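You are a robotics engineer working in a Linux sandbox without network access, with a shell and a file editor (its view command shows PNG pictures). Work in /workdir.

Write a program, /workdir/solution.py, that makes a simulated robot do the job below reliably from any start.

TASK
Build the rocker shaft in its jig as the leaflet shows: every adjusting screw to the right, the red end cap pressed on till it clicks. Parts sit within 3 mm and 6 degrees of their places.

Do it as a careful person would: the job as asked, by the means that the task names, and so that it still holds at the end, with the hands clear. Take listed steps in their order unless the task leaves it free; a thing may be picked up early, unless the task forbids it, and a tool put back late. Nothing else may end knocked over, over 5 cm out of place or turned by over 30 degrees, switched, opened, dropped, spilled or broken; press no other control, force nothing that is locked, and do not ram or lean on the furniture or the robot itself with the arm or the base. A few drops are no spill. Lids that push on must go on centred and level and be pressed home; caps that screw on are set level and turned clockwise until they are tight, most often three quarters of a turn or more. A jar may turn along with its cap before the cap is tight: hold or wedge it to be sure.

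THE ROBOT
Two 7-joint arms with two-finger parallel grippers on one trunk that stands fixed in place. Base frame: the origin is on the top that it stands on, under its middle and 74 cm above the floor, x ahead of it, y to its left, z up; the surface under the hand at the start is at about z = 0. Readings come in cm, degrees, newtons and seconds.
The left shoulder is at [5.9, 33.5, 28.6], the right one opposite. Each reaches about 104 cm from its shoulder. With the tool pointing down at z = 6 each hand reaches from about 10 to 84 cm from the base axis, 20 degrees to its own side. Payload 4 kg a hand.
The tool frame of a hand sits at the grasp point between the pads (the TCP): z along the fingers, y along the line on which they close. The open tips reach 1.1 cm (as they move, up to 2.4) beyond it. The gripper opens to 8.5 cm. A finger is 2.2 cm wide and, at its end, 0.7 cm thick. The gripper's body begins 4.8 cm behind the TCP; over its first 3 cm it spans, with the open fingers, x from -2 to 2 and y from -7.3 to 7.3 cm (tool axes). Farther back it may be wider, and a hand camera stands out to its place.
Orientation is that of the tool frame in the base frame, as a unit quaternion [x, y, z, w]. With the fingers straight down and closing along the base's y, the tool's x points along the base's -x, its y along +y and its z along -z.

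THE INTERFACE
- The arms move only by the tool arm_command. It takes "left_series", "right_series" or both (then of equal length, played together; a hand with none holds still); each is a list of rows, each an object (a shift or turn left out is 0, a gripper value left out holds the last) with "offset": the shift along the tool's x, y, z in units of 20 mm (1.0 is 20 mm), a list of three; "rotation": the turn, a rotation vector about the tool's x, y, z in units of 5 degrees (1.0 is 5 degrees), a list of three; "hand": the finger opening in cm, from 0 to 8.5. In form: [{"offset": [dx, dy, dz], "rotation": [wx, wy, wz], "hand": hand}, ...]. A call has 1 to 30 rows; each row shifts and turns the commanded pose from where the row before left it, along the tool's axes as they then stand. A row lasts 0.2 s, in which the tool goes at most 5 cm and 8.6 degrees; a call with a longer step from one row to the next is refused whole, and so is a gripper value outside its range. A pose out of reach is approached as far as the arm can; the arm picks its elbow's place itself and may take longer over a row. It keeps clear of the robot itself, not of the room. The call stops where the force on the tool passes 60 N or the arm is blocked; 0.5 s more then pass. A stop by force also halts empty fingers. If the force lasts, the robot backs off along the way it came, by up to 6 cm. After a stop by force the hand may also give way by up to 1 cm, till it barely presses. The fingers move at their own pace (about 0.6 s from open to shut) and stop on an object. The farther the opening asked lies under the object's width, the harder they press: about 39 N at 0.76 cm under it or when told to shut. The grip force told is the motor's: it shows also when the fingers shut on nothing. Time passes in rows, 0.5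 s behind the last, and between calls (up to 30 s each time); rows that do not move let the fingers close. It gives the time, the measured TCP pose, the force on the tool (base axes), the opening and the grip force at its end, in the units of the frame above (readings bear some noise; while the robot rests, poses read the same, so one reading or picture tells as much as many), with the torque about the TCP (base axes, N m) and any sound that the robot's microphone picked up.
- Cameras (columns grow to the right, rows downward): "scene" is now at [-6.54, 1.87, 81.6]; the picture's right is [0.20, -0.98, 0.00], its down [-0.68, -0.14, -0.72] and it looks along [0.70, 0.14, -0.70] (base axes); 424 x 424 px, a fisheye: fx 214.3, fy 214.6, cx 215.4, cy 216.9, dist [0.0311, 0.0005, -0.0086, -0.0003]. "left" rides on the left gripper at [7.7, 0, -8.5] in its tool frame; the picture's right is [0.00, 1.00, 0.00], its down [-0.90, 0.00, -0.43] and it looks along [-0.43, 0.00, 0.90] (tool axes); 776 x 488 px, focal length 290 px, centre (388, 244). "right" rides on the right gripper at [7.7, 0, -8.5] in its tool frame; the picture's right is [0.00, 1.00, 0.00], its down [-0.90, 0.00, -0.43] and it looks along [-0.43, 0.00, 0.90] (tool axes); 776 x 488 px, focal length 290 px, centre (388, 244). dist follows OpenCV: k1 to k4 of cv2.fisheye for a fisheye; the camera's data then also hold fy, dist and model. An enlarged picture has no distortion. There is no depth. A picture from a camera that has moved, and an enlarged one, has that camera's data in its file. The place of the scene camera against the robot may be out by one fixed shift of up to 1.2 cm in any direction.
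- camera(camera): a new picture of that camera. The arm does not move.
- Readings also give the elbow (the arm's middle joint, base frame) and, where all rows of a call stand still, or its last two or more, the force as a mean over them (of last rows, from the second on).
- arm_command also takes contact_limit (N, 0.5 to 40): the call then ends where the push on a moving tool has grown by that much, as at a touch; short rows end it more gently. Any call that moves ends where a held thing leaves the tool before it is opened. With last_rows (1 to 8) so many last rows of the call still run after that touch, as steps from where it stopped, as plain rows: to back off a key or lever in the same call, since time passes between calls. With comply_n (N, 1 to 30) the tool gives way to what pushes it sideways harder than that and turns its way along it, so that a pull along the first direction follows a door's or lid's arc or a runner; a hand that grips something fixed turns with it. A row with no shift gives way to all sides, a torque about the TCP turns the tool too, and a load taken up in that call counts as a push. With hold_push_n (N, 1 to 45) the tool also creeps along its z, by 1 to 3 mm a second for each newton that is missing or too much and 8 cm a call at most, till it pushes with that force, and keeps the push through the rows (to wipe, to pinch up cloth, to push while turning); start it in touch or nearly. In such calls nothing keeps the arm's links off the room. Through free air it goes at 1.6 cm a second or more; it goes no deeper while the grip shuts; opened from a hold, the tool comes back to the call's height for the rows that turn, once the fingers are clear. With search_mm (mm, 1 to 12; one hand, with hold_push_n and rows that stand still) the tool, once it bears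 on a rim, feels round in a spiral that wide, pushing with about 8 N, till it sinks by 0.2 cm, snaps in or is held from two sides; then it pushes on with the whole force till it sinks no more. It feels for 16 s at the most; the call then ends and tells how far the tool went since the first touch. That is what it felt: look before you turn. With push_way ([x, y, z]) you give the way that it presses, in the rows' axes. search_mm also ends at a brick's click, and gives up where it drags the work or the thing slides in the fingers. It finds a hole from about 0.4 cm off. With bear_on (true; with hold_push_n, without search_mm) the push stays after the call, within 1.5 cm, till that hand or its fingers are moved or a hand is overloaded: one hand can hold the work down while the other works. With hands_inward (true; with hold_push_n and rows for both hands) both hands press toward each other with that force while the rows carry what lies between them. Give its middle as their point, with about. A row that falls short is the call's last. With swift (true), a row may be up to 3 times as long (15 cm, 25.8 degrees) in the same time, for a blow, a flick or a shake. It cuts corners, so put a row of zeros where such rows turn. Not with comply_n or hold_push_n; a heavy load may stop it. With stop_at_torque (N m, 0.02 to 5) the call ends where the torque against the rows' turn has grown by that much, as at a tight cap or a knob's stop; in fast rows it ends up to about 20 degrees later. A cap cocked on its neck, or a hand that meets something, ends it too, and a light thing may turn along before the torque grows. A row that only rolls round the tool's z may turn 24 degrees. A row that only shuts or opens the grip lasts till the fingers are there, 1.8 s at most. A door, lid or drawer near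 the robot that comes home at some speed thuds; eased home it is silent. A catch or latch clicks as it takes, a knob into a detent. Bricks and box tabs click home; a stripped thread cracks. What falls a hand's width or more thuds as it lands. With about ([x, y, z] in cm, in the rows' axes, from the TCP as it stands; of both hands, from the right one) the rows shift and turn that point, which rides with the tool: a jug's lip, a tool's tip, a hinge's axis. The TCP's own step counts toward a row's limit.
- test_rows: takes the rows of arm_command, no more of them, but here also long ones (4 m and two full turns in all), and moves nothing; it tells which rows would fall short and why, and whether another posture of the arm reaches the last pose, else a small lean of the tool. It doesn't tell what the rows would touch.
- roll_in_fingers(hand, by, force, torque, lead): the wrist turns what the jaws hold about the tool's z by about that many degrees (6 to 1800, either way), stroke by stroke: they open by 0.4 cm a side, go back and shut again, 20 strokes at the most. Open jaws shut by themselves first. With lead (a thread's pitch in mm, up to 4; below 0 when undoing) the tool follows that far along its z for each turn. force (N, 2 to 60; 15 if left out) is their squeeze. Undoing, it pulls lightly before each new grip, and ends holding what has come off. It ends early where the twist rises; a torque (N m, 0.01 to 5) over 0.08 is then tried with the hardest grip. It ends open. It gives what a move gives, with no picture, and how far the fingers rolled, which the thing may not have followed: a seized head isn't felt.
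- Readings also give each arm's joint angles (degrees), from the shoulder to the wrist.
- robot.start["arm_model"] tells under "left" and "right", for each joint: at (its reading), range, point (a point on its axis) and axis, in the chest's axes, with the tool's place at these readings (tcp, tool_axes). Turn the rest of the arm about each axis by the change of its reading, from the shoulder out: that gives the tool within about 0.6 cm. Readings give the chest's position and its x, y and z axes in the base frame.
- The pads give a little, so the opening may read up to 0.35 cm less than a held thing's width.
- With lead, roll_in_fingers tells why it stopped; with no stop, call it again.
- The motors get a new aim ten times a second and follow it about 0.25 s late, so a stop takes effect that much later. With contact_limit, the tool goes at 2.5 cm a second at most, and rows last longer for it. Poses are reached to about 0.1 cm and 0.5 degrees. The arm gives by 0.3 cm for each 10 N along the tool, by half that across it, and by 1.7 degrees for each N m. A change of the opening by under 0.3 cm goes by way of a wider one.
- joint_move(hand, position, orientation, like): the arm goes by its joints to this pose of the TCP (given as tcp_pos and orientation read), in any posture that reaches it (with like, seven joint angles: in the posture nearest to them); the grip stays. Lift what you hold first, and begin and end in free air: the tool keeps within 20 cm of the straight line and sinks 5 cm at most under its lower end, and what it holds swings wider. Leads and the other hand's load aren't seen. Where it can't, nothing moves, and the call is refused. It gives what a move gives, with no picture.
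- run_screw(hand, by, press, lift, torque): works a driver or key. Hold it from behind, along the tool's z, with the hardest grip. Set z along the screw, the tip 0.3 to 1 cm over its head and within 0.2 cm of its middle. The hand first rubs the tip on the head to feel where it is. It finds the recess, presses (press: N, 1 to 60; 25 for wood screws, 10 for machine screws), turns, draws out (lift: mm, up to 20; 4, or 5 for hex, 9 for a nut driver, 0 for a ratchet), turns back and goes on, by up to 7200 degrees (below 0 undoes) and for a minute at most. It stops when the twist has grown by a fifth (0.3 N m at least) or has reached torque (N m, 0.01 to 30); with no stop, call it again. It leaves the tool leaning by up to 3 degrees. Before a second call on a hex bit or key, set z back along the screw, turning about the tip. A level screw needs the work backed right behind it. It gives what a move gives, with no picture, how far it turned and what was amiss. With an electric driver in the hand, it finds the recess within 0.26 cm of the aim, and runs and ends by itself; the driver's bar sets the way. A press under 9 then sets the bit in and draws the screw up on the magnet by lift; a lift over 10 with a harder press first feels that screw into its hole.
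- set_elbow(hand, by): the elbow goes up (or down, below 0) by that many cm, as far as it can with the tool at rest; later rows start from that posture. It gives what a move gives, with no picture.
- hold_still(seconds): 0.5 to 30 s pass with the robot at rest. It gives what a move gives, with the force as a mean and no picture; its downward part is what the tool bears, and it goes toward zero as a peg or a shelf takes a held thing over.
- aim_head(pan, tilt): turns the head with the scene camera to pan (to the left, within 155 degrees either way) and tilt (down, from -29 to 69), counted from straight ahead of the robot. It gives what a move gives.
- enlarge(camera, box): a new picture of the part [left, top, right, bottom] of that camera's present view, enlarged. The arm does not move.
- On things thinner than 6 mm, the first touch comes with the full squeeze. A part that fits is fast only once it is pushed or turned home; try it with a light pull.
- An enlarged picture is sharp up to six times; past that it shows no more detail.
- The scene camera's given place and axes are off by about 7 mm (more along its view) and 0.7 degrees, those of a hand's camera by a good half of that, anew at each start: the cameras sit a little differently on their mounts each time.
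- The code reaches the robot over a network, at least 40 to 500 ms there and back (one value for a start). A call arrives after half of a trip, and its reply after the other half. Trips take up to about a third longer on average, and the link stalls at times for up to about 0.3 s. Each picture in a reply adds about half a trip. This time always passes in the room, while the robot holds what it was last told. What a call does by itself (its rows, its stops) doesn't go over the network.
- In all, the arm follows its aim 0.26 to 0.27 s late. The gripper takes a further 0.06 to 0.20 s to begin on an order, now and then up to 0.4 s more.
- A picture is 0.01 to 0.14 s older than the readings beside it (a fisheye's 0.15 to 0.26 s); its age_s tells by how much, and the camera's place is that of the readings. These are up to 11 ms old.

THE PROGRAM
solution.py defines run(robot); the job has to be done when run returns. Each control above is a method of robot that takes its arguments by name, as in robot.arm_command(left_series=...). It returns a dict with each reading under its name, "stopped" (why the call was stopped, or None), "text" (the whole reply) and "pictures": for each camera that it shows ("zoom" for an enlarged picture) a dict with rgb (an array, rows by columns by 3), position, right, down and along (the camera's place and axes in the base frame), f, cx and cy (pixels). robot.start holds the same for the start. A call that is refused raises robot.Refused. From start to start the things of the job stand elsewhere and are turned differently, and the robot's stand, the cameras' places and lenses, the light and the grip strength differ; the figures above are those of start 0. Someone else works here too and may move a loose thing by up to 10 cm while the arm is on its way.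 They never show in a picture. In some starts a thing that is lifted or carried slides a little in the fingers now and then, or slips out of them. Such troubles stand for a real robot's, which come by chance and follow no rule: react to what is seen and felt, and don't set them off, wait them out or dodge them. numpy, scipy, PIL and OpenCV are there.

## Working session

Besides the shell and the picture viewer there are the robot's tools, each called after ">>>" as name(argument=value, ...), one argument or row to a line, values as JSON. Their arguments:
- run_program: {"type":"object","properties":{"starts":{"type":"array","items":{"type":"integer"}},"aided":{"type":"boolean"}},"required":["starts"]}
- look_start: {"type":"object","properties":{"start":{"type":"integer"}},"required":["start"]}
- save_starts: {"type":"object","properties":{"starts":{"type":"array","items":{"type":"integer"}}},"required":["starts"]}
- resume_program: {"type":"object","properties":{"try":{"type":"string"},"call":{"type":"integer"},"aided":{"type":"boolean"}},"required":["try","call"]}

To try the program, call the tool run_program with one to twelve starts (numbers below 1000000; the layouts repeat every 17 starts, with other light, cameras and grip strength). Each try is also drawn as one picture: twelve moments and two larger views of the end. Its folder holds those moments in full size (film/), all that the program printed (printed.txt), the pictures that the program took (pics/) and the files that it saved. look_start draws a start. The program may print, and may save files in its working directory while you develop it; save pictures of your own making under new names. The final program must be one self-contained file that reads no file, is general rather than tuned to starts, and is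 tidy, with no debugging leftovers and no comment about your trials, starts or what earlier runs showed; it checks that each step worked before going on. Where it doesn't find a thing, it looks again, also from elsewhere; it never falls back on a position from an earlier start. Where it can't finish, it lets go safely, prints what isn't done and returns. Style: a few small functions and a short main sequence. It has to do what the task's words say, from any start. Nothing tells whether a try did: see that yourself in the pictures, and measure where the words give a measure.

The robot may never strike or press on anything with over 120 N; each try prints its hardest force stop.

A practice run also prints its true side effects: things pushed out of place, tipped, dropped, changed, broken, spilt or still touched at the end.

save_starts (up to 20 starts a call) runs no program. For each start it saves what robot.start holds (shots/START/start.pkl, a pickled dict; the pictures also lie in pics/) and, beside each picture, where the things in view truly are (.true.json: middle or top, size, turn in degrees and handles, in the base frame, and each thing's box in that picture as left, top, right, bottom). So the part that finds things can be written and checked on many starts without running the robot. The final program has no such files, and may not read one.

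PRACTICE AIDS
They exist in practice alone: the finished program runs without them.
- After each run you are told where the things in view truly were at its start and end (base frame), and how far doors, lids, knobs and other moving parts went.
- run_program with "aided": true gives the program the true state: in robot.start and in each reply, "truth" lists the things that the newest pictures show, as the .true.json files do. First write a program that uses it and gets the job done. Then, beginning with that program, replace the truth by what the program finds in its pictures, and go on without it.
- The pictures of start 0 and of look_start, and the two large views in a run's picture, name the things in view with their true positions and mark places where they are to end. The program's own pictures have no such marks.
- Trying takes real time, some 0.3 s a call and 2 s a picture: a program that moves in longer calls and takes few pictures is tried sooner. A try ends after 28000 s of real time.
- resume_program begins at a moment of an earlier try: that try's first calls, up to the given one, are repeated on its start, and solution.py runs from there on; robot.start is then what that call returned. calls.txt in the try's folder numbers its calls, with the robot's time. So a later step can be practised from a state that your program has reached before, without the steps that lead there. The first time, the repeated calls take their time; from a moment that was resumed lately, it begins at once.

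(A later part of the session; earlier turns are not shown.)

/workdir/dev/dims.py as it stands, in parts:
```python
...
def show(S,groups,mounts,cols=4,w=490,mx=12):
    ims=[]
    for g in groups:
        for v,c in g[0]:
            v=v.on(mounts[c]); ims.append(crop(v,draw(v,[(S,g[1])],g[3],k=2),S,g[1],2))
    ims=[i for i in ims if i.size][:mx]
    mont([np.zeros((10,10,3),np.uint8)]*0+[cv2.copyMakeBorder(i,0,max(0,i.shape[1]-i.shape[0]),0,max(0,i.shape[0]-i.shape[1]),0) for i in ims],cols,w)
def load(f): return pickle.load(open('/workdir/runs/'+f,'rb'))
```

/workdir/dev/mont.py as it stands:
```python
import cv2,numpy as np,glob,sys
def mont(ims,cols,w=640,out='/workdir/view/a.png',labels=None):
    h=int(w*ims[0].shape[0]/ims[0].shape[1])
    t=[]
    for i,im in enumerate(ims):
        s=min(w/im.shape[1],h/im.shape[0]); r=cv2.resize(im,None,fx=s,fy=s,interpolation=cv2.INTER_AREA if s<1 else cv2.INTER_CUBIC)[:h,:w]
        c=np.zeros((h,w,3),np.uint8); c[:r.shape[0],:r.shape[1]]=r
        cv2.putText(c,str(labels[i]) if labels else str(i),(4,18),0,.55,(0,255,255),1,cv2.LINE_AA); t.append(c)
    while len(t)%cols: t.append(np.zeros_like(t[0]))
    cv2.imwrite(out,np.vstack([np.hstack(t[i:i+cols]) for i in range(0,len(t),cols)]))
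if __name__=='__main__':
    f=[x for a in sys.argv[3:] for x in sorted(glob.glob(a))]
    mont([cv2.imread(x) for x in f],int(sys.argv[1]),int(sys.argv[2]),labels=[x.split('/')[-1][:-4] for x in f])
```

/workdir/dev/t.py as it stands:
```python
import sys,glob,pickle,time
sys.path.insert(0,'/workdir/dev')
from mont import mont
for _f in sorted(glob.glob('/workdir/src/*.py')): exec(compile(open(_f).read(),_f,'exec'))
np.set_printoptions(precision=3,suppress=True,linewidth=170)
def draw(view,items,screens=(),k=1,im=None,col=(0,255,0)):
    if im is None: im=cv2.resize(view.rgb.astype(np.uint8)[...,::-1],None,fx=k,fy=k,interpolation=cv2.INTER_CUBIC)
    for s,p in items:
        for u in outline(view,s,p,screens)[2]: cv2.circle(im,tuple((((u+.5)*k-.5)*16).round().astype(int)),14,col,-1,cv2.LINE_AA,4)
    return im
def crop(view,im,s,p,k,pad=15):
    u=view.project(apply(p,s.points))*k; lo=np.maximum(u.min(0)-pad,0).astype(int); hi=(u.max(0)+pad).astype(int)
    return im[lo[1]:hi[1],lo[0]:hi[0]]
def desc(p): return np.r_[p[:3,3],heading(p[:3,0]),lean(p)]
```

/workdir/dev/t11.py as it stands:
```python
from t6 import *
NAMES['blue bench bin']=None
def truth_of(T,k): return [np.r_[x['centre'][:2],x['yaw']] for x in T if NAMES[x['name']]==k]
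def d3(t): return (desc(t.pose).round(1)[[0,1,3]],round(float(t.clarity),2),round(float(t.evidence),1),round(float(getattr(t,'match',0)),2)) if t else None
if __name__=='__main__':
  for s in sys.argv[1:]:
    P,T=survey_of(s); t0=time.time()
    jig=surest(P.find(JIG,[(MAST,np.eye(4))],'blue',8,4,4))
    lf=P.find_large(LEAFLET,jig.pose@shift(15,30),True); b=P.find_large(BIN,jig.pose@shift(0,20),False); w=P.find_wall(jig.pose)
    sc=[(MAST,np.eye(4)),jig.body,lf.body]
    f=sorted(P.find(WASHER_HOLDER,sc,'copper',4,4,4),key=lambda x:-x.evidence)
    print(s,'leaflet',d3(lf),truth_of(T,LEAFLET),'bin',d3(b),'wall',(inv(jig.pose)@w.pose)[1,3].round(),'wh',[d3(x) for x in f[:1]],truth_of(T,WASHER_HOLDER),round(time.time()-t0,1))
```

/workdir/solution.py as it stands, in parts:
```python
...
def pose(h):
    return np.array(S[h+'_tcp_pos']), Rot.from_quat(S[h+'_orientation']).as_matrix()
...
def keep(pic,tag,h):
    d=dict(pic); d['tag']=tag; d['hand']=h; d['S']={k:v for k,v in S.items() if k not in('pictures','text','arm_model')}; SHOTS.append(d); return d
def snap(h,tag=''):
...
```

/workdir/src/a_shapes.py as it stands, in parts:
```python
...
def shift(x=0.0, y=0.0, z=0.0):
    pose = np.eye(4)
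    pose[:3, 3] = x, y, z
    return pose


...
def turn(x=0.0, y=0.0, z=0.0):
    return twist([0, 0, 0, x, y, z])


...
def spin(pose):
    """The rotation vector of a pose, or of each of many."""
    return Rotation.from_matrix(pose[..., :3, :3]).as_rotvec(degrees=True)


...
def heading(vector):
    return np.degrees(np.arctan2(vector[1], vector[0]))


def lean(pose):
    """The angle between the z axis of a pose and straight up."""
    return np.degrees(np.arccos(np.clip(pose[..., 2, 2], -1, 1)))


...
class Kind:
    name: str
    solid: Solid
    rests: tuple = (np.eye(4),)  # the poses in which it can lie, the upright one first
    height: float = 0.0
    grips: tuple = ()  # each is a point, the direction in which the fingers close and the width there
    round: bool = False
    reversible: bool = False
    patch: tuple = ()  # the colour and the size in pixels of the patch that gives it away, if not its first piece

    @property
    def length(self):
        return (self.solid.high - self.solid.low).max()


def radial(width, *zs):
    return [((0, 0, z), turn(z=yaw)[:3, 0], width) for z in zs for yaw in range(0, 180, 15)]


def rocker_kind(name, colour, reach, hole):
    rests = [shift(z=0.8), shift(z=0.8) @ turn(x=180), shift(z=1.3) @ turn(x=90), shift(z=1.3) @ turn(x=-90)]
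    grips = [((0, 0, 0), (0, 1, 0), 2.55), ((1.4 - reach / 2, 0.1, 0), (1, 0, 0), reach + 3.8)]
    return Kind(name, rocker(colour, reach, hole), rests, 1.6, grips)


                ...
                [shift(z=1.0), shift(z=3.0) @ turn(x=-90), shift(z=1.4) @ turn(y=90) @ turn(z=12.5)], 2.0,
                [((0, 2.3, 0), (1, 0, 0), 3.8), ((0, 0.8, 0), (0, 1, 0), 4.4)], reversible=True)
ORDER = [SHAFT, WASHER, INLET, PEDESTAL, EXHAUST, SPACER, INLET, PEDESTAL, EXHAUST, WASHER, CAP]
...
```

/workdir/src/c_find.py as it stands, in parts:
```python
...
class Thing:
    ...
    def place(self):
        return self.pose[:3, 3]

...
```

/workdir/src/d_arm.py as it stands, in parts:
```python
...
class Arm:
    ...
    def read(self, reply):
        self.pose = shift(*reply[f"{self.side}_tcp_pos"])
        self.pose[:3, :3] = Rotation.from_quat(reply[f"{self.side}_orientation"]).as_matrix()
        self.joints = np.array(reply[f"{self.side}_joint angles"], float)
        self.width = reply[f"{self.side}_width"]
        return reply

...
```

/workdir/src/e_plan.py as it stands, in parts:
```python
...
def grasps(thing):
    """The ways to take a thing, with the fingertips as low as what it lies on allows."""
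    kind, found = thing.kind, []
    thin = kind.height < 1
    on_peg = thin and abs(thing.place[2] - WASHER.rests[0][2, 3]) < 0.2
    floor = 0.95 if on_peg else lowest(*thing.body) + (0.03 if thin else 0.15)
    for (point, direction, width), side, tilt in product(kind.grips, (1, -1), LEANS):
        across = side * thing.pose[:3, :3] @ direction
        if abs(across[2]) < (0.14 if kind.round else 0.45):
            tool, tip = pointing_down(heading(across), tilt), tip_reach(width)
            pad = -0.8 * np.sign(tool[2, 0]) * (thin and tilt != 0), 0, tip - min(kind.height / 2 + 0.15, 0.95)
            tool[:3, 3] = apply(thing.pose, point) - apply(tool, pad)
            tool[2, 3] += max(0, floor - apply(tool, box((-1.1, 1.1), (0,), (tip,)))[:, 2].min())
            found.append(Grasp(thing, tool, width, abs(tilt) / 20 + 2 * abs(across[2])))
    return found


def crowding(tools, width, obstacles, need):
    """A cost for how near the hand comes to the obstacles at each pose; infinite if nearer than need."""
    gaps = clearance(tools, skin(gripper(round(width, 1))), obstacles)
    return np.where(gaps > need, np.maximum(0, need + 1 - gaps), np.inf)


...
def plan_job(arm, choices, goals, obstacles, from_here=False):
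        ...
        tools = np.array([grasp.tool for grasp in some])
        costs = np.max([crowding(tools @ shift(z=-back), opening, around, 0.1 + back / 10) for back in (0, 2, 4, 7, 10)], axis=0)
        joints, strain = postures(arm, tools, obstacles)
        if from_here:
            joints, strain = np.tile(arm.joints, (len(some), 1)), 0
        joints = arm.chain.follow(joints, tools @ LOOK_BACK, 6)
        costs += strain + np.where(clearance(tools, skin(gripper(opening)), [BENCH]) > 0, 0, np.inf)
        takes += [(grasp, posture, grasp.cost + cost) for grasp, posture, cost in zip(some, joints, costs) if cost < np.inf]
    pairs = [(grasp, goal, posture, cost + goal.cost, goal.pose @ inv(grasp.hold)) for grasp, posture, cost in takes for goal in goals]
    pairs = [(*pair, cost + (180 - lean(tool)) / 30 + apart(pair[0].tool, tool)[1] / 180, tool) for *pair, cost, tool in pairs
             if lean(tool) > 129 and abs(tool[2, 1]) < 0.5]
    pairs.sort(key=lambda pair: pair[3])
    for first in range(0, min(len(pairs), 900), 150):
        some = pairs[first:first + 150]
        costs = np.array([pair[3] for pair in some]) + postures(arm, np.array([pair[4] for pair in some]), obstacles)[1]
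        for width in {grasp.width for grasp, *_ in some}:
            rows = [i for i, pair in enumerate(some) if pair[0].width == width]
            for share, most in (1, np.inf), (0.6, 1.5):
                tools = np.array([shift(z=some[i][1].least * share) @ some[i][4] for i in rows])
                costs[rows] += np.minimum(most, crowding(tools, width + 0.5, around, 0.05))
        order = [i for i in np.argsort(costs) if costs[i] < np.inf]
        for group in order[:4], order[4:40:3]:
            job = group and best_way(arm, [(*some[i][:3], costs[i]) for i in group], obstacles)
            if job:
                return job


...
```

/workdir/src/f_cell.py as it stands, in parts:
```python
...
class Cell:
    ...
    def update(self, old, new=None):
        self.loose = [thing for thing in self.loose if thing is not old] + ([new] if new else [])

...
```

```bash
cd /workdir && python3 - <<'EOF'
import re
p='src/e_plan.py'; s=open(p).read()
s=s.replace('''    pairs = [(grasp, goal, posture, cost + goal.cost, goal.pose @ inv(grasp.hold)) for grasp, posture, cost in takes for goal in goals]
''','''    pairs = [(grasp, goal, posture, cost + goal.cost, shift(z=goal.least) @ goal.pose @ inv(grasp.hold))
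             for grasp, posture, cost in takes for goal in goals]
''')
s=s.replace('''            for share, most in (1, np.inf), (0.6, 1.5):
                tools = np.array([shift(z=some[i][1].least * share) @ some[i][4] for i in rows])
                costs[rows] += np.minimum(most, crowding(tools, width + 0.5, around, 0.05))
''','''            costs[rows] += crowding(np.array([some[i][4] for i in rows]), width + 0.5, around, 0.05) / 2
''')
s=s.replace('''for (point, direction, width), side, tilt in product''','''for (point, direction, width, cost), side, tilt in product''')
s=s.replace('''abs(tilt) / 20 + 2 * abs(across[2])''','''cost + abs(tilt) / 20 + 2 * abs(across[2])''')
open(p,'w').write(s)
p='src/a_shapes.py'; s=open(p).read()
s=s.replace('''# each is a point, the direction in which the fingers close and the width there''','''# each is a point, the direction in which the fingers close, the width there and a cost''')
s=s.replace('''turn(z=yaw)[:3, 0], width) for''','''turn(z=yaw)[:3, 0], width, 0) for''')
s=s.replace('''[((0, 0, 0), (0, 1, 0), 2.55), ((1.4 - reach / 2, 0.1, 0), (1, 0, 0), reach + 3.8)]''','''[((0, 0, 0), (0, 1, 0), 2.55, 0), ((1.4 - reach / 2, 0.1, 0), (1, 0, 0), reach + 3.8, 4)]''')
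s=s.replace('''[((0, 2.3, 0), (1, 0, 0), 3.8), ((0, 0.8, 0), (0, 1, 0), 4.4)]''','''[((0, 2.3, 0), (1, 0, 0), 3.8, 0), ((0, 0.8, 0), (0, 1, 0), 4.4, 1)]''')
open(p,'w').write(s)
EOF
cd dev; (python3 t13.py 17 18 19 20 21 22 23 24 25 > /tmp/a.txt 2>&1 &  OMP_NUM_THREADS=1 python3 t13.py 26 27 28 29 30 31 32 33 > /tmp/b.txt 2>&1; wait); cat /tmp/a.txt /tmp/b.txt | cut -c1-150
```

```text
== 17 11 [array([29., 46., 46.]), array([ 29., -47.,  46.])]
  cal right [True, -121, True, 139, True, 48]
  cal left [True, 17, True, 102, True, -157]
   shaft [49. 11.] l cost 0.5 lean 0>0 w1.6 z 20 roll 11 q [ 27  26   0  82   0  71 -52] 0.5s  0.0 0.2
   washer [ 36. -18.] l cost 0.8 lean 0>0 w2.78 z 9 roll 1 q [ 59  46   0  69   0  65 -14] 0.6s  0.0 0.2
   inlet ro [39. 18.] l cost 1.5 lean 0>0 w2.55 z 8 roll 80 q [ 24  22   0 119   0  40 -14] 0.3s  0.0 0.1
   pedestal [13.  2.] l cost 1.3 lean 0>0 w3.8 z 8 roll 13 q [ 36  28 -49 122  31  43 -91] 0.3s  0.0 0.1
   exhaust  [ 22. -19.] l cost 1.2 lean 0>0 w2.55 z 8 roll 81 q [73 41  0 81  0 58 99] 0.3s  0.0 0.1
   spacer [51. 20.] l cost 0.3 lean 0>0 w2.28 z 8 roll 1 q [16 33  0 97  0 50 59] 0.6s  0.0 0.2
   inlet ro [20. 22.] r cost 0.5 lean 0>0 w2.55 z 8 roll 24 q [  75   44    0   75    0   61 -142] 0.4s  0.0 0.1
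   pedestal [33. 28.] r cost 0.5 lean 0>0 w3.8 z 8 roll 13 q [ 64  62   0  37   0  81 128] 0.2s  0.0 0.1
   exhaust  [ 11. -24.] l cost 3.7 lean 20>20 w2.55 z 23 roll 10 q [ 106   36   40  106  -55   38 -112] 0.4s  0.0 0.1
   washer [ 34. -23.] l cost 1.0 lean 0>0 w2.78 z 9 roll 1 q [63 52  0 57  0 71 72] 0.7s  0.0 0.2
   end cap [ 29. -10.] l cost 0.5 lean 0>0 w2.56 z 8 roll 1 q [62 35  0 93  0 52 43] 0.9s  0.0 0.2
== 18 11 [array([29., 47., 46.]), array([ 29., -46.,  46.])]
  cal left [True, 13, True, 99, True, -163]
  cal right [True, -108, True, 151, True, 58]
   shaft [46. 12.] l cost 0.4 lean 0>0 w1.6 z 20 roll 4 q [ 27  22   0  88   0  69 -61] 0.4s  0.0 0.2
   washer [ 44. -25.] l cost 0.8 lean 0>0 w2.78 z 9 roll 0 q [  57   64    0   30    0   86 -102] 0.6s  0.0 0.2
   inlet ro [33. 16.] r cost 1.7 lean 0>0 w2.55 z 8 roll 129 q [  61   44    0   76    0   61 -100] 0.4s  0.0 0.1
   pedestal [ 36. -35.] r cost 0.9 lean 0>0 w3.8 z 8 roll 4 q [-42  27 -50 124  31  43 -25] 0.2s  0.0 0.1
   exhaust  [ 24. -27.] l cost 2.3 lean 0>0 w2.55 z 8 roll 171 q [  73   52    0   58    0   70 -154] 0.4s  0.0 0.1
   spacer [21. -5.] l cost 0.3 lean 0>0 w2.28 z 8 roll 0 q [ 68  26   0 110   0  44  36] 0.7s  0.0 0.2
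   inlet ro [19. 29.] r cost 6.4 lean 33>33 w2.55 z 8 roll 160 q [ 60  39 -32 112  93  25  84] 0.4s  0.0 0.1
   pedestal [33. 34.] l cost 3.0 lean 20>20 w3.8 z 8 roll 71 q [ 17  25  -8 120  23  52  29] 0.4s  0.0 0.1
   exhaust  [ 25. -37.] l cost 4.1 lean 20>20 w2.55 z 8 roll 132 q [  64   60    0   45  -21   71 -100] 0.4s  0.0 0.1
   washer [ 45. -31.] r cost 1.0 lean 0>0 w2.78 z 9 roll 0 q [  3  24   0 112   0  45 -48] 1.1s  0.0 0.2
   end cap [ 47. -13.] r cost 0.7 lean 0>0 w2.56 z 8 roll 0 q [25 32  0 99  0 49 65] 0.7s  0.0 0.2
== 19 10 [array([29., 46., 46.]), array([ 29., -47.,  46.])]
  cal right [True, -121, True, 139, True, 49]
  cal left [True, 18, True, 104, True, -156]
   shaft [40. 18.] l cost 0.6 lean 0>0 w1.6 z 20 roll 15 q [ 24  12   0 104   0  65 -39] 0.5s  0.0 0.2
   washer [38. -9.] l cost 0.8 lean 0>0 w2.78 z 9 roll 1 q [53 38  0 84  0 58 22] 0.7s  0.0 0.2
   inlet ro [34. 29.] r cost 1.7 lean 0>0 w2.55 z 8 roll 78 q [ 66  60   0  40   0  79 -53] 0.4s  0.0 0.1
   pedestal [ 40. -21.] l cost 2.0 lean 0>0 w3.8 z 8 roll 152 q [59 54  0 55  0 71 92] 0.4s  0.0 0.1
   exhaust  [ 11. -17.] l cost 1.2 lean 0>0 w2.55 z 8 roll 67 q [ 84  37   0  89   0  54 -61] 0.2s  0.0 0.1
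   spacer [29. -7.] l cost 0.3 lean 0>0 w2.28 z 8 roll 1 q [60 33  0 98  0 49 45] 0.8s  0.0 0.2
   inlet ro [36. 41.] l cost 2.0 lean 0>0 w2.55 z 8 roll 86 q [-53  26 -51 125  31  43 -23] 0.4s  0.0 0.1
   exhaust  [ 3. -9.] l cost 6.5 lean 33>33 w2.55 z 23 roll 60 q [ 97  56 -32  73  39  92  14] 0.4s the arm has no free way 0.1 0.1
   washer [ 40. -14.] l cost 1.0 lean 0>0 w2.78 z 9 roll 1 q [53 45  0 71  0 64 -8] 0.7s  0.0 0.2
   end cap [ 29. -13.] l cost 0.5 lean 0>0 w2.56 z 8 roll 1 q [63 38  0 87  0 55 -3] 0.6s  0.0 0.2
== 20 11 [array([29., 46., 46.]), array([ 29., -47.,  46.])]
  cal right [True, -127, True, 133, True, 43]
  cal left [True, 17, True, 101, True, -156]
   shaft [45. 22.] l cost 0.5 lean 0>0 w1.6 z 20 roll 12 q [ 16  16   0  98   0  66 -28] 0.5s  0.0 0.2
   washer [36. -8.] l cost 0.8 lean 0>0 w2.78 z 9 roll 1 q [54 36  0 88  0 56 -9] 0.6s  0.0 0.2
   inlet ro [28. 24.] r cost 1.1 lean 0>0 w2.55 z 8 roll 74 q [ 68  49   0  64   0  67 -51] 0.4s  0.0 0.1
   pedestal [16.  7.] r cost 1.6 lean 0>0 w3.8 z 8 roll 115 q [ 77  25   0 112   0  42 -12] 0.2s  0.0 0.1
   exhaust  [13. -1.] l cost 17.9 lean 45>45 w7.1 z 23 roll 140 q [ 69  62   1  60  -8 102  -9] SETDOWN 0.6s the arm has no free way 0.1 0.3
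   spacer [15. 14.] r cost 0.3 lean 0>0 w2.28 z 8 roll 1 q [  79   34    0   96    0   51 -154] 1.6s  0.1 0.2
   inlet ro [19. 27.] r cost 3.6 lean 20>20 w2.55 z 8 roll 84 q [ 65  56   1  53 -20  78 -65] 0.5s  0.0 0.1
   pedestal [ 17. -24.] l cost 1.1 lean 0>0 w3.8 z 8 roll 6 q [ 77  46   0  71   0  63 -72] 0.4s  0.1 0.1
   exhaust  [  4. -15.] l cost 0.8 lean 0>0 w2.55 z 8 roll 27 q [  92   34    0   96    0   50 -156] 0.2s  0.0 0.1
   washer [ 36. -13.] l cost 1.0 lean 0>0 w2.78 z 9 roll 1 q [57 41  0 78  0 61 78] 0.7s  0.0 0.2
   end cap [30. -8.] l cost 0.5 lean 0>0 w2.56 z 8 roll 1 q [ 60  33   0  96   0  50 135] 0.8s  0.0 0.2
== 21 11 [array([32., 26., 46.]), array([ 29., -46.,  46.])]
  cal left [True, -40, True, 42, True, 132]
  cal right [True, -50, True, -141, True, 111]
   shaft [36. -2.] l cost 0.7 lean 0>0 w1.6 z 35 roll 9 q [49 23  0 87  0 70 64] 0.5s  0.0 0.2
   washer [ 39. -16.] r cost 2.8 lean 20>20 w2.78 z 9 roll 14 q [ 14  33   3 100 -16  63 148] 1.3s  0.0 0.2
   inlet ro [  2. -21.] l cost 5.0 lean 33>33 w2.55 z 8 roll 40 q [ 91  67 -63  72  76 103  30] 0.4s the arm has no free way 0.1 0.2
   pedestal [ 32. -36.] r cost 2.2 lean 20>20 w3.8 z 8 roll 16 q [  6  30  -2 109  10  60  15] 0.4s  0.0 0.1
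   exhaust  [ 18. -29.] r cost 4.6 lean 45>45 w2.55 z 8 roll 2 q [-25  39   5 120 -16  65  -3] 0.3s  0.0 0.1
   spacer [ 10. -16.] l cost 0.5 lean 0>0 w2.28 z 8 roll 14 q [ 85  36   0  92   0  52 -40] 1.4s  0.1 0.2
   inlet ro [ 4. 12.] r cost 1.4 lean 0>0 w2.55 z 8 roll 72 q [ 93  31   0 102   0  47 -65] 0.3s  0.0 0.1
   pedestal [ -6. -12.] l cost 2.7 lean 0>0 w3.8 z 8 roll 131 q [ 82  41 -36  92  28  56 138] 0.4s  0.0 0.1
   exhaust  [ 33. -51.] r cost 1.6 lean 0>0 w2.55 z 8 roll 47 q [-71  27 -50 123  31  43   3] 0.4s  0.0 0.1
   washer [ 43. -20.] r cost 1.2 lean 0>0 w2.78 z 9 roll 14 q [ 19  24   0 112   0  45 116] 0.8s  0.0 0.3
   end cap [ 45. -28.] r cost 0.6 lean 0>0 w2.56 z 8 roll 14 q [  6  25   0 112   0  43 -82] 0.5s  0.0 0.2
== 22 11 [array([32., 26., 46.]), array([ 29., -46.,  46.])]
  cal left [True, -34, True, 49, True, 139]
  cal right [True, -46, True, -137, True, 119]
   shaft [24. -3.] l cost 0.1 lean 0>0 w1.6 z 20 roll 4 q [  63   15    0   99    0   66 -104] 0.4s  0.0 0.2
   washer [ 52. -21.] l cost 1.0 lean 0>0 w2.78 z 9 roll 15 q [ 50  68   0  21   0  91 -19] 0.6s the arm has no free way 0.0 0.2
   inlet ro [ 12. -26.] l cost 7.3 lean 33>33 w7.6 z 7 roll 14 q [ 70  37   6 109 -68  32 -66] 0.4s  0.0 0.1
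   pedestal [ 29. -31.] r cost 4.6 lean 20>20 w3.8 z 8 roll 115 q [ -2  24   4 122  -8  54  -9] 0.4s  0.0 0.1
   exhaust  [ 50. -34.] r cost 1.3 lean 0>0 w2.55 z 8 roll 97 q [  -2   30    0  103    0   47 -140] 0.2s  0.0 0.1
   spacer [29.  8.] r cost 0.9 lean 0>0 w2.28 z 8 roll 15 q [60 33  0 96  0 50 30] 0.5s  0.0 0.2
   inlet ro [8. 6.] r cost 7.7 lean 20>20 w7.6 z 25 roll 5 q [ 78  41   1  89 -10  69 -21] 0.3s the arm has no free way 0.0 0.1
   pedestal [ -4. -12.] l cost 4.7 lean 20>20 w3.8 z 26 roll 28 q [ 88  52 -32  73  23  83 -14] 0.3s the arm has no free way 0.1 0.1
   exhaust  [ 50. -54.] r cost 0.4 lean 0>0 w2.55 z 8 roll 18 q [-26  35   0  93   0  52  -2] 0.2s  0.0 0.1
   washer [ 56. -24.] r cost 1.2 lean 0>0 w2.78 z 9 roll 15 q [ 10  37   0  87   0  56 -40] 0.6s  0.0 0.3
   end cap [ 44. -12.] r cost 1.6 lean 0>0 w2.56 z 8 roll 15 q [ 29  29   0 105   0  46 -44] 1.0s  0.0 0.3
== 23 11 [array([29., 46., 46.]), array([ 29., -47.,  46.])]
  cal left [True, 14, True, 100, True, -161]
  cal right [True, -114, True, 146, True, 54]
   shaft [49. 14.] l cost 0.5 lean 0>0 w1.6 z 20 roll 8 q [ 24  25   0  85   0  70 118] 0.4s  0.0 0.2
   washer [42. -8.] r cost 2.6 lean 0>0 w2.78 z 9 roll 0 q [ 34  29   0 103   0  49 -49] 1.5s  0.0 0.2
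   inlet ro [36. 15.] r cost 1.6 lean 0>0 w2.55 z 8 roll 118 q [ 57  44   0  76   0  60 150] 0.2s  0.0 0.1
   pedestal [16.  8.] r cost 2.3 lean 0>0 w3.8 z 8 roll 177 q [ 79  27   0 108   0  44 -76] 0.4s  0.0 0.1
   exhaust  [ 27. -28.] l cost 3.5 lean 0>0 w2.55 z 8 roll 175 q [  71   54    0   54    0   72 -156] 0.4s  0.0 0.1
   spacer [21. 19.] r cost 0.3 lean 0>0 w2.28 z 8 roll 0 q [74 41  0 81  0 58 31] 1.1s  0.0 0.2
   inlet ro [ 9. 19.] r cost 4.1 lean 20>20 w2.55 z 8 roll 119 q [ 99  35  -5 100  32  45  83] 0.4s  0.0 0.1
   pedestal [ 24. -20.] l cost 2.1 lean 0>0 w3.8 z 8 roll 159 q [ 73  41   0  81   0  58 -52] 0.4s  0.0 0.1
   exhaust  [ 35. -41.] r cost 2.4 lean 0>0 w2.55 z 8 roll 75 q [-57  25 -54 127  31  42 -34] 0.4s  0.0 0.1
   washer [ 43. -14.] r cost 1.0 lean 0>0 w2.78 z 9 roll 0 q [ 27  26   0 107   0  47 153] 0.7s  0.0 0.3
   end cap [ 34. -17.] r cost 1.0 lean 0>0 w2.56 z 8 roll 0 q [  -8   27  -50  123   31   43 -137] 1.0s  0.0 0.2
== 24 11 [array([29., 47., 46.]), array([ 29., -47.,  46.])]
  cal left [True, 11, True, 97, True, -153]
  cal right [True, -110, True, 149, True, 56]
   shaft [39. 14.] l cost 0.2 lean 0>0 w1.6 z 20 roll 6 q [ 30  13   0 102   0  65 141] 0.5s  0.0 0.2
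   washer [ 46. -20.] l cost 0.8 lean 0>0 w2.78 z 9 roll 0 q [53 58  0 44  0 78 67] 0.6s  0.0 0.2
   inlet ro [19. -1.] l cost 1.9 lean 0>0 w2.55 z 8 roll 135 q [ 69  23   0 117   0  40 156] 0.2s  0.0 0.1
   pedestal [27. 26.] r cost 0.8 lean 0>0 w3.8 z 8 roll 9 q [ 68  53   0  57   0  70 -77] 0.4s  0.0 0.1
   exhaust  [ 19. -18.] l cost 1.8 lean 0>0 w2.55 z 8 roll 137 q [ 75  39   0  85   0  56 152] 0.4s  0.0 0.1
   spacer [13. 14.] r cost 0.3 lean 0>0 w2.28 z 8 roll 0 q [82 34  0 96  0 50 83] 0.9s  0.0 0.2
   inlet ro [38. 34.] l cost 2.0 lean 0>0 w2.55 z 8 roll 104 q [-40  27 -51 124  31  43 -45] 0.4s  0.0 0.1
   pedestal [ 41. -39.] r cost 2.5 lean 0>0 w3.8 z 8 roll 119 q [ -8  20   0 122   0  38 126] 0.4s  0.0 0.1
   exhaust  [ 22. -34.] l cost 4.0 lean 0>0 w2.55 z 8 roll 149 q [  76   63    0   35    0   82 -135] 0.4s the arm has no free way 0.0 0.1
   washer [ 46. -26.] l cost 1.2 lean 0>0 w2.78 z 9 roll 0 q [ 56  69   0  19   0  92 -11] 0.5s  0.0 0.2
   end cap [ 35. -22.] l cost 0.5 lean 0>0 w2.56 z 8 roll 0 q [ 62  52   0  59   0  69 148] 0.5s  0.0 0.2
== 25 11 [array([29., 46., 46.]), array([ 29., -46.,  46.])]
  cal left [True, 10, True, 95, True, -153]
  cal right [True, -116, True, 142, True, 51]
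   shaft [44. 15.] l cost 0.4 lean 0>0 w1.6 z 20 roll 2 q [25 19  0 94  0 67 -9] 0.4s  0.0 0.2
   washer [ 45. -13.] l cost 0.8 lean 0>0 w2.78 z 9 roll 1 q [ 50  48   0  65   0  67 130] 0.5s  0.0 0.2
   inlet ro [23. 14.] r cost 2.1 lean 0>0 w2.55 z 8 roll 166 q [  70   36    0   91    0   53 -145] 0.4s  0.0 0.1
   pedestal [ 25. -12.] l cost 1.6 lean 0>0 w3.8 z 8 roll 112 q [69 37  0 89  0 54 42] 0.4s  0.0 0.1
   exhaust  [ 20. -26.] l cost 2.9 lean 20>20 w2.55 z 8 roll 42 q [ 66  42   2  85 -27  49 -96] 0.4s  0.0 0.1
   spacer [ 1. 17.] r cost 0.9 lean 0>0 w2.28 z 8 roll 1 q [  95   37    0   89    0   54 -110] 0.8s the arm has no free way 0.1 0.2
   inlet ro [25. 30.] r cost 1.7 lean 0>0 w2.55 z 8 roll 8 q [73 58  0 46  0 76 10] 0.2s  0.0 0.1
   pedestal [11. 16.] r cost 2.3 lean 0>0 w4.4 z 7 roll 74 q [84 36  0 91  0 53 81] 0.4s  0.0 0.1
   exhaust  [ 37. -35.] r cost 2.1 lean 0>0 w2.55 z 8 roll 82 q [-44  26 -52 125  31  42 -20] 0.4s  0.0 0.1
   washer [ 42. -18.] r cost 1.0 lean 0>0 w2.78 z 9 roll 1 q [ 22  24   0 111   0  45  23] 0.6s  0.0 0.3
   end cap [ 26. -25.] l cost 1.1 lean 0>0 w2.56 z 8 roll 1 q [ 71  50   0  62   0  68 139] 1.0s  0.0 0.2
== 26 11 [array([29., 46., 46.]), array([ 29., -47.,  46.])]
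  cal right [True, -119, True, 141, True, 50]
  cal left [True, 19, True, 105, True, -155]
   shaft [44. 22.] l cost 0.5 lean 0>0 w1.6 z 20 roll 11 q [ 16  15   0  99   0  66 138] 0.5s  0.0 0.2
   washer [44. -6.] l cost 1.5 lean 0>0 w2.78 z 9 roll 1 q [46 40  0 80  0 60 -1] 0.6s  0.0 0.3
   inlet ro [22. 21.] r cost 0.6 lean 0>0 w2.55 z 8 roll 29 q [ 73  44   0  75   0  61 -12] 0.6s  0.0 0.1
   pedestal [47. 11.] r cost 2.0 lean 0>0 w3.8 z 8 roll 134 q [47 45  0 72  0 62 -2] 0.5s  0.0 0.1
   exhaust  [ 23. -18.] l cost 1.8 lean 0>0 w2.55 z 8 roll 137 q [ 72  40   0  83   0  57 156] 0.5s  0.0 0.1
   spacer [21.  3.] l cost 0.8 lean 0>0 w2.28 z 8 roll 1 q [ 26  28 -49 122  30  44 -20] 0.6s  0.0 0.2
   inlet ro [25. 31.] r cost 2.2 lean 0>0 w2.55 z 8 roll 55 q [ 74  58   0  45   0  77 -39] 0.4s the arm has no free way 0.0 0.1
   pedestal [ 39. -20.] r cost 1.4 lean 0>0 w3.8 z 8 roll 62 q [ 18  22   0 119   0  40  99] 0.2s  0.0 0.1
   exhaust  [ 24. -36.] l cost 4.1 lean 20>20 w2.55 z 8 roll 142 q [  65   55    0   56  -21   61 -107] 0.4s  0.0 0.1
   washer [ 46. -11.] l cost 1.0 lean 0>0 w2.78 z 9 roll 1 q [ 48  47   0  66   0  67 132] 0.7s  0.0 0.3
   end cap [30. -7.] l cost 3.4 lean 0>0 w2.56 z 23 roll 1 q [58 33  0 98  0 49 32] 1.9s  0.0 0.4
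== 27 11 [array([29., 46., 46.]), array([ 29., -47.,  46.])]
  cal right [True, -120, True, 140, True, 49]
  cal left [True, 17, True, 102, True, -158]
   shaft [47.  9.] l cost 0.8 lean 0>0 w1.6 z 35 roll 15 q [ 30  26   0  83   0  71 135] 0.4s  0.0 0.2
   washer [32. -8.] l cost 0.8 lean 0>0 w2.78 z 9 roll 0 q [ 57  34   0  93   0  53 123] 0.6s  0.0 0.3
   inlet ro [27. 20.] r cost 0.4 lean 0>0 w2.55 z 8 roll 10 q [68 45  0 74  0 62 32] 0.4s  0.0 0.1
   pedestal [15.  0.] r cost 3.8 lean 0>0 w4.4 z 7 roll 128 q [ 76  21   0 120   0  39 -39] 0.4s  0.0 0.1
   exhaust  [10. -7.] l cost 3.3 lean 20>20 w2.55 z 8 roll 87 q [ 68  31   5 107 -26  54 131] 0.4s  0.0 0.1
   spacer [27. 43.] l cost 2.0 lean 20>20 w2.28 z 8 roll 0 q [-19  26  -3 118   8  56  10] 0.8s  0.0 0.2
   inlet ro [33. 30.] r cost 2.9 lean 0>0 w2.55 z 8 roll 103 q [ 67  64   0  32   0  84 -80] 0.4s the arm has no free way 0.0 0.1
   pedestal [43. 39.] l cost 1.1 lean 0>0 w3.8 z 8 roll 72 q [ -6  25   0 114   0  42  78] 0.5s  0.0 0.1
   exhaust  [  8. -23.] l cost 4.8 lean 33>33 w2.55 z 8 roll 112 q [ 65  45   3  88 -42  59 -58] 0.4s  0.0 0.1
   washer [ 32. -14.] l cost 1.0 lean 0>0 w2.78 z 9 roll 0 q [60 40  0 82  0 59 75] 0.7s  0.0 0.3
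   end cap [ 42. -23.] l cost 0.4 lean 0>0 w2.56 z 8 roll 0 q [ 57  57   0  47   0  76 -87] 0.5s  0.0 0.2
== 28 11 [array([29., 46., 46.]), array([ 29., -47.,  46.])]
  cal right [True, -118, True, 142, True, 51]
  cal left [True, 17, True, 102, True, -158]
   shaft [43. 20.] l cost 0.4 lean 0>0 w1.6 z 20 roll 1 q [ 19  15   0  99   0  66 -19] 0.5s  0.0 0.2
   washer [45. -6.] l cost 0.8 lean 0>0 w2.78 z 9 roll 0 q [ 45  41   0  78   0  61 135] 0.6s  0.0 0.4
   inlet ro [9. 5.] r cost 8.7 lean 20>20 w7.6 z 22 roll 116 q [ 80  40   1  90  -6  69 -12] 0.3s  0.1 0.1
   pedestal [47.  9.] r cost 2.4 lean 0>0 w3.8 z 8 roll 176 q [ 48  45   0  74   0  61 128] 0.4s  0.0 0.1
   exhaust  [ 30. -16.] l cost 1.3 lean 0>0 w2.55 z 8 roll 92 q [ 64  42   0  79   0  59 118] 0.4s  0.0 0.1
   spacer [25. 17.] r cost 0.3 lean 0>0 w2.28 z 8 roll 0 q [70 40  0 82  0 57 35] 1.2s  0.0 0.2
   inlet ro [27. 36.] l cost 3.7 lean 20>20 w2.55 z 8 roll 110 q [-12  24   1 121  -3  55  -4] 0.4s  0.0 0.1
   pedestal [ 12. -21.] l cost 4.0 lean 20>20 w4.4 z 23 roll 35 q [ 75  33   6 103 -34  37 -99] 0.4s  0.0 0.1
   exhaust  [ 35. -32.] r cost 3.0 lean 0>0 w2.55 z 8 roll 125 q [-40  25 -55 128  31  41 -71] 0.4s  0.0 0.2
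   washer [ 47. -11.] r cost 1.0 lean 0>0 w2.78 z 9 roll 0 q [28 31  0 97  0 51 32] 0.6s  0.0 0.3
   end cap [ 29. -11.] r cost 1.0 lean 0>0 w2.56 z 8 roll 0 q [  6  26 -51 124  31  43 -47] 0.7s  0.0 0.2
== 29 11 [array([29., 47., 46.]), array([ 29., -46.,  46.])]
  cal right [True, -119, True, 142, True, 51]
  cal left [True, 21, True, 107, True, -153]
   shaft [47. 21.] l cost 0.5 lean 0>0 w1.6 z 20 roll 7 q [ 17  20   0  93   0  68 141] 0.4s  0.0 0.2
   washer [48. -7.] l cost 0.8 lean 0>0 w2.78 z 9 roll 0 q [44 45  0 70  0 65  1] 0.6s  0.0 0.2
   inlet ro [30. 20.] r cost 2.1 lean 0>0 w2.55 z 8 roll 164 q [65 45  0 72  0 63  8] 0.4s  0.0 0.1
   pedestal [45. 37.] l cost 1.8 lean 0>0 w3.8 z 8 roll 138 q [ -5  24   0 115   0  41 143] 0.4s  0.0 0.1
   exhaust  [ 26. -10.] l cost 0.6 lean 0>0 w2.55 z 8 roll 29 q [65 34  0 96  0 51 -4] 0.2s  0.0 0.1
   spacer [36. 15.] l cost 0.9 lean 0>0 w2.28 z 8 roll 0 q [  30   21    0  120    0   39 -135] 0.7s  0.1 0.2
   inlet ro [17. 24.] l cost 6.6 lean 33>33 w2.55 z 8 roll 115 q [  5  27  10 129 -18  57  -6] 0.5s  0.0 0.1
   pedestal [ 35. -33.] r cost 2.7 lean 0>0 w3.8 z 8 roll 92 q [ -47   25  -55  128   32   41 -122] 0.4s  0.0 0.1
   exhaust  [ 32. -21.] l cost 1.4 lean 0>0 w2.55 z 8 roll 108 q [ 64  48   0  66   0  65 134] 0.4s  0.0 0.1
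   washer [ 46. -13.] l cost 1.0 lean 0>0 w2.78 z 9 roll 0 q [ 48  49   0  63   0  69 -94] 0.7s  0.0 0.5
   end cap [34. -8.] l cost 0.6 lean 0>0 w2.56 z 8 roll 0 q [56 36  0 92  0 52 79] 1.0s  0.0 0.2
== 30 11 [array([29., 46., 46.]), array([ 29., -47.,  46.])]
  cal left [True, 19, True, 104, True, -155]
  cal right [True, -121, True, 139, True, 48]
   shaft [43. 23.] l cost 0.4 lean 0>0 w1.6 z 20 roll 3 q [ 14  13   0 102   0  65 139] 0.4s  0.0 0.2
   washer [41. -5.] l cost 1.3 lean 0>0 w2.78 z 9 roll 0 q [47 37  0 87  0 56 -2] 0.6s  0.0 0.2
   inlet ro [19.  9.] r cost 2.0 lean 0>0 w2.55 z 8 roll 148 q [ 73  30   0 104   0  47 -15] 0.4s  0.0 0.1
   pedestal [ 27. -12.] l cost 1.4 lean 0>0 w3.8 z 8 roll 102 q [66 38  0 87  0 55 36] 0.4s  0.0 0.1
   exhaust  [ 14. -19.] l cost 2.1 lean 0>0 w2.55 z 8 roll 108 q [ 81  39   0  84   0  56 -98] 0.4s  0.0 0.1
   spacer [41.  1.] l cost 2.0 lean 0>0 w2.28 z 8 roll 0 q [42 34  0 95  0 51 33] 1.2s  0.0 0.3
   inlet ro [28. 28.] r cost 2.4 lean 20>20 w2.55 z 8 roll 0 q [ 66  40   1  88 -17  35  38] 0.5s  0.1 0.1
   pedestal [20. 20.] r cost 0.4 lean 0>0 w3.8 z 8 roll 4 q [ 73  42   0  78   0  59 111] 0.3s  0.0 0.1
   exhaust  [ 20. -27.] l cost 3.6 lean 20>20 w2.55 z 8 roll 151 q [  68   40    2   88  -26   43 -109] 0.4s  0.0 0.1
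   washer [ 40. -10.] l cost 1.0 lean 0>0 w2.78 z 9 roll 0 q [ 51  41   0  78   0  61 129] 0.7s  0.0 0.3
   end cap [ 44. -16.] l cost 0.4 lean 0>0 w2.56 z 8 roll 0 q [52 51  0 61  0 68 -7] 0.6s  0.0 0.2
== 31 11 [array([29., 46., 46.]), array([ 29., -47.,  46.])]
  cal left [True, 12, True, 97, True, -151]
  cal right [True, -113, True, 145, True, 53]
   shaft [43. 11.] l cost 0.5 lean 0>0 w1.6 z 20 roll 13 q [ 31  19   0  94   0  67 -28] 0.5s  0.0 0.2
   washer [ 41. -14.] l cost 1.9 lean 0>0 w2.78 z 9 roll 1 q [ 53  46   0  68   0  65 -23] 0.5s  0.0 0.2
   inlet ro [30. 23.] r cost 1.6 lean 0>0 w2.55 z 8 roll 119 q [ 67  50   0  63   0  67 141] 0.4s  0.0 0.1
   pedestal [ 20. -17.] l cost 2.2 lean 0>0 w3.8 z 8 roll 156 q [ 76  36   0  91   0  53 -50] 0.4s  0.0 0.1
   exhaust  [ 21. -27.] l cost 2.7 lean 0>0 w2.55 z 8 roll 170 q [  76   50    0   62    0   68 -154] 0.4s  0.0 0.1
   spacer [ 28. -21.] l cost 0.3 lean 0>0 w2.28 z 8 roll 1 q [ 68  46   0  70   0  63 127] 0.5s  0.0 0.2
   inlet ro [20. 30.] r cost 6.6 lean 33>33 w2.55 z 8 roll 159 q [ 60  40 -33 110  91  28  85] 0.4s the arm has no free way 0.1 0.1
   pedestal [28. 14.] r cost 2.0 lean 0>0 w3.8 z 8 roll 148 q [ 66  37   0  90   0  53 -36] 0.2s  0.0 0.1
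   exhaust  [ 24. -34.] r cost 4.4 lean 33>33 w2.55 z 8 roll 88 q [ -2  34   0 113   1  66   1] 0.5s  0.0 0.2
   washer [ 43. -19.] r cost 1.0 lean 0>0 w2.78 z 9 roll 1 q [ 20  24   0 111   0  45 -65] 0.6s  0.0 0.2
   end cap [ 18. -10.] l cost 0.4 lean 0>0 w2.56 z 8 roll 1 q [ 74  30   0 102   0  47  16] 1.3s  0.0 0.2
== 32 11 [array([29., 47., 46.]), array([ 29., -46.,  46.])]
  cal right [True, -119, True, 141, True, 50]
  cal left [True, 20, True, 105, True, -154]
   shaft [51. 20.] l cost 0.5 lean 0>0 w1.6 z 20 roll 5 q [16 25  0 84  0 71  9] 0.4s  0.0 0.2
   washer [ 36. -17.] l cost 0.8 lean 0>0 w2.78 z 9 roll 0 q [ 59  45   0  70   0  64 -14] 0.5s  0.0 0.2
   inlet ro [10. 18.] r cost 3.7 lean 20>20 w2.55 z 8 roll 132 q [ 93  31  -8 108  37  36 -87] 0.4s  0.0 0.1
   pedestal [11. -4.] l cost 1.9 lean 0>0 w3.8 z 8 roll 74 q [ 82  26   0 111   0  43  -8] 0.4s  0.0 0.1
   exhaust  [17.  3.] l cost 1.5 lean 0>0 w2.55 z 8 roll 58 q [ 31  26 -51 125  31  43 -71] 0.2s  0.0 0.1
   spacer [52. 30.] l cost 0.3 lean 0>0 w2.28 z 8 roll 0 q [ 4 33  0 98  0 49 71] 0.4s  0.0 0.2
   inlet ro [32. 35.] r cost 4.4 lean 20>20 w2.55 z 8 roll 175 q [  65   48    0   71  -11   43 -152] 0.4s  0.1 0.2
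   pedestal [29. 42.] l cost 3.3 lean 20>20 w3.8 z 8 roll 90 q [-41  23   9 123 -21  52 -24] 0.4s  0.1 0.2
   exhaust  [ 19. -22.] l cost 1.5 lean 0>0 w2.55 z 8 roll 109 q [ 77  44   0  75   0  61 -96] 0.3s  0.0 0.1
   washer [ 34. -22.] l cost 1.0 lean 0>0 w2.78 z 9 roll 0 q [ 63  50   0  60   0  70 -18] 0.5s  0.0 0.2
   end cap [ 33. -10.] l cost 0.5 lean 0>0 w2.56 z 8 roll 0 q [ 57  37   0  89   0  54 -27] 0.6s  0.0 0.2
== 33 11 [array([32., 26., 46.]), array([ 29., -47.,  46.])]
  cal left [True, -37, True, 45, True, 135]
  cal right [True, -63, True, -158, True, 98]
   shaft [34.  4.] l cost 0.7 lean 0>0 w1.6 z 35 roll 12 q [46 15  0 99  0 66 48] 0.6s  0.0 0.3
   washer [ 41. -12.] l cost 0.9 lean 0>0 w2.78 z 9 roll 15 q [ 52  44   0  72   0  64 -37] 0.6s  0.0 0.3
   inlet ro [17.  2.] l cost 1.5 lean 0>0 w2.55 z 8 roll 43 q [ 33  27 -49 122  30  43 -99] 0.2s  0.0 0.1
   pedestal [ 44. -31.] r cost 1.1 lean 0>0 w3.8 z 8 roll 67 q [  6  23   0 116   0  41 105] 0.4s  0.0 0.1
   exhaust  [ 23. -37.] l cost 3.8 lean 20>20 w2.55 z 8 roll 85 q [ 66  57   0  52 -20  64  73] 0.4s  0.0 0.1
   spacer [ 32. -22.] l cost 0.5 lean 0>0 w2.28 z 8 roll 15 q [ 65  49   0  64   0  66 -20] 0.6s  0.0 0.2
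   inlet ro [ 3. 11.] r cost 1.3 lean 0>0 w2.55 z 23 roll 12 q [  94   30    0  103    0   47 -127] 0.3s  0.0 0.1
   pedestal [31. 19.] l cost 3.4 lean 0>0 w3.8 z 8 roll 154 q [ -9  25 -55 128  32  41  41] 0.4s  0.0 0.1
   exhaust  [ 22. -47.] r cost 2.3 lean 20>20 w2.55 z 8 roll 2 q [-42  25   0 120  -1  56  -1] 0.5s  0.1 0.2
   washer [ 46. -15.] r cost 1.2 lean 0>0 w2.78 z 9 roll 15 q [  24   29    0  102    0   49 -129] 0.7s  0.0 0.3
   end cap [ 38. -18.] r cost 1.1 lean 0>0 w2.56 z 8 roll 15 q [  25   21    0  119    0   40 -145] 0.7s  0.0 0.2
```

```bash
cd /workdir && df -h . | tail -1 && du -sh runs && ls runs/011_start17 runs/011_start17/pics | head -24 && head -5 runs/011_start17/calls.txt && tail -5 runs/011_start17/printed.txt
```

```text
/dev/vda        252G  2.1G   80G   3% /
635M	runs
runs/011_start17:
calls.txt
film
film.png
pics
printed.txt
solution.py
x6.pkl

runs/011_start17/pics:
000_left.json
000_left.png
000_right.json
000_right.png
000_scene.json
000_scene.png
003_scene.json
003_scene.png
010_zoom.json
010_zoom.png
019_zoom.json
019_zoom.png
021_scene.json
021_scene.png
1 7.8 s joint_move
2 8.1 s camera
3 10.7 s arm_command
4 12.2 s arm_command
5 13.7 s arm_command
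['time_s: 502.4', 'left_tcp_pos: [31.01, 3.89, 20.51]', 'left_force: [-0.2, -0.3, -1.0]', 'left_mean force: [-0.28, 0.37, 0.15]', 'left_width: 3.09', 'left_grasp_force: 0.0']
['time_s: 503.6', 'left_tcp_pos: [31.01, 3.89, 20.52]', 'left_force: [-0.6, -0.5, -0.2]', 'left_mean force: [-0.23, 0.05, 0.29]', 'left_width: 3.09', 'left_grasp_force: 0.1']
go left [30.95  3.97 30.  ]  [-0.08  0.09  0.06] [ 0.23  0.11 -0.34] [-0.8, -0.7, -0.8] 
TRUTH {'name': 'end cap', 'centre': [31.0, 4.0, 18.5], 'yaw': -117.0, 'tilt': 0}
TRUTH {'name': 'rocker shaft', 'centre': [31.0, 4.0, 10.1], 'yaw': -109.0, 'tilt': 0}
```

```bash
cd /workdir && cat > dev/z_dev.py <<'EOF'


# ================================================================ development logging
import pickle as _pickle, time as _time, traceback as _tb
np.set_printoptions(precision=2, suppress=True, linewidth=200)
_NAMES = {'rocker shaft': SHAFT, 'thrust washer': WASHER, 'inlet rocker': INLET, 'exhaust rocker': EXHAUST, 'rocker pedestal': PEDESTAL,
          'spacer tube': SPACER, 'end cap': CAP}
_S = {'n': 0, 't': 0.0, 'truth': [], 'log': []}


def _d(p):
    return np.r_[p[:3, 3], heading(p[:3, 0]), lean(p)]


def _say(*a):
    print(f"   [{_S['n']} {_S['t']:.0f}s]", *a)


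def _true(kind, place):
    c = [x for x in _S['truth'] if _NAMES.get(x['name']) is kind]
    if c:
        x = min(c, key=lambda x: norm(np.subtract(x['centre'], place)))
        return f"TRUE {x['centre']} {x['yaw']} {x['tilt']}"
    return ''


def _strip(r):
    return {**r, 'pictures': {k: {a: b for a, b in p.items() if a != 'rgb'} for k, p in r.get('pictures', {}).items()}}


class _Rec:
    def __init__(self, robot):
        self._r, self.start, self.Refused = robot, robot.start, robot.Refused
        _S['log'].append(('start', {}, _strip(robot.start)))

    def __getattr__(self, name):
        def call(**kw):
            _S['n'] += 1
            try:
                r = getattr(self._r, name)(**kw)
            except self.Refused as e:
                _S['log'].append((name, kw, str(e)))
                _say('REFUSED', name, str(e)[:150])
                raise
            _S['log'].append((name, kw, _strip(r)))
            _S['t'] = r.get('time_s', _S['t'])
            if r.get('truth'):
                _S['truth'] = r['truth']['things'] if isinstance(r['truth'], dict) else r['truth']
            heard = [l for l in r['text'].split('\n') if 'heard' in l]
            if r.get('stopped') or heard:
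                _say(name, 'STOP', str(r.get('stopped'))[:110], heard or '')
            return r
        return call


def _wrap(name, show, owner=None):
    f = getattr(owner, name) if owner else globals()[name]

    def g(*a, **k):
        t = _time.process_time()
        r = f(*a, **k)
        s = show(r, *a, **k)
        if s:
            _say(name, s, f"({_time.process_time() - t:.1f})")
        return r
    setattr(owner, name, g) if owner else globals().__setitem__(name, g)


def _th(t):
    return f"{t.kind.name} {_d(t.pose)} c{t.clarity:.2f} {_true(t.kind, t.middle)}" if t else 'None'


def _job(j):
    if not j:
        return 'None'
    g = j.grasp
    P = j.goal.pose @ inv(g.hold)
    return (f"{j.arm.side[0]} cost {j.cost:.1f} lean {180 - lean(g.tool):.0f}>{180 - lean(P):.0f} w{g.width} z{j.way[1][2, 3]:.0f} "
            f"q{j.posture.round().astype(int)}" + (' SETDOWN' if j.goal.pose[2, 3] < 4 else ''))


def _hold(r, cell, arm, grasp, *a):
    e = inv(grasp.hold) @ r
    return f"w{arm.width} d{(r - grasp.hold)[:3, 3]} rot{spin(r @ inv(grasp.hold))} part {_d(arm.pose @ r)} {_true(grasp.thing.kind, (arm.pose @ r)[:3, 3])}"


_wrap('choose_job', lambda r, *a, **k: _job(r))
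_wrap('examine', lambda r, *a: _th(r[1]))
_wrap('measure_hold', _hold)
_wrap('on_shaft', lambda r, *a: _th(r))
_wrap('take', lambda r, cell, job, *a: f"w{job.arm.width}")
_wrap('lower', lambda r, cell, job: f"{r} tcp {job.arm.pose[:3, 3]}")
_wrap('calibrate', lambda r, c, arm: f"{arm.side} jig {_d(arm.jig)} mount {arm.mount[:3, 3]} {spin(arm.mount)}", Cell)
_wrap('survey', lambda r, c: f"{list(c.fixtures)} " + ' '.join(f"{t.kind.name[:3]}{t.place.round().astype(int)}{'' if lean(t.pose) < 5 else '/%d' % lean(t.pose)}" for t in c.loose), Cell)
_run = run


def run(robot):
    try:
        _run(_Rec(robot))
    except Exception:
        print(_tb.format_exc())
    finally:
        _say('END')
        if not getattr(robot, 'replay', False):
            _pickle.dump(_S['log'], open('log.pkl', 'wb'))
EOF
cat > dev/rp.py <<'EOF'
"""replay: from rp import *; go('runs/013_start0', stop=call)"""
from t import *
exec(compile(open('/workdir/dev/z_dev.py').read(),'z_dev','exec'))
from PIL import Image
class Done(BaseException): pass
class Replay:
    replay=True
    class Refused(Exception): pass
    def __init__(s,d,stop=10**9):
        s.d=glob.glob(f'/workdir/runs/{d}*')[0]; s.log=pickle.load(open(s.d+'/log.pkl','rb')); s.i=0; s.stop=stop; s.start=s.reply(0)
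    def reply(s,i):
        r=s.log[i][2]
        if isinstance(r,str): raise s.Refused(r)
        return {**r,'pictures':{k:{**p,'rgb':np.array(Image.open(f'{s.d}/pics/{i:03d}_{k}.png').convert('RGB'))} for k,p in r['pictures'].items()}}
    def __getattr__(s,name):
        def call(**kw):
            s.i+=1
            if s.i>s.stop or s.i>=len(s.log): raise Done()
            if s.log[s.i][0]!=name: print('DIVERGED',s.i,name,s.log[s.i][0]); raise Done()
            return s.reply(s.i)
        return call
def go(d,stop=10**9):
    _S.update(n=0,log=[])
    try: run(Replay(d,stop))
    except Done: pass
EOF
cat > mk.sh <<'EOF'
#!/bin/sh
cd /workdir; cat src/*.py > solution.py; [ "$1" = final ] || cat dev/z_dev.py >> solution.py; python3 -m py_compile solution.py && wc -l solution.py
EOF
chmod +x mk.sh; ./mk.sh
```

```text
1399 solution.py
```

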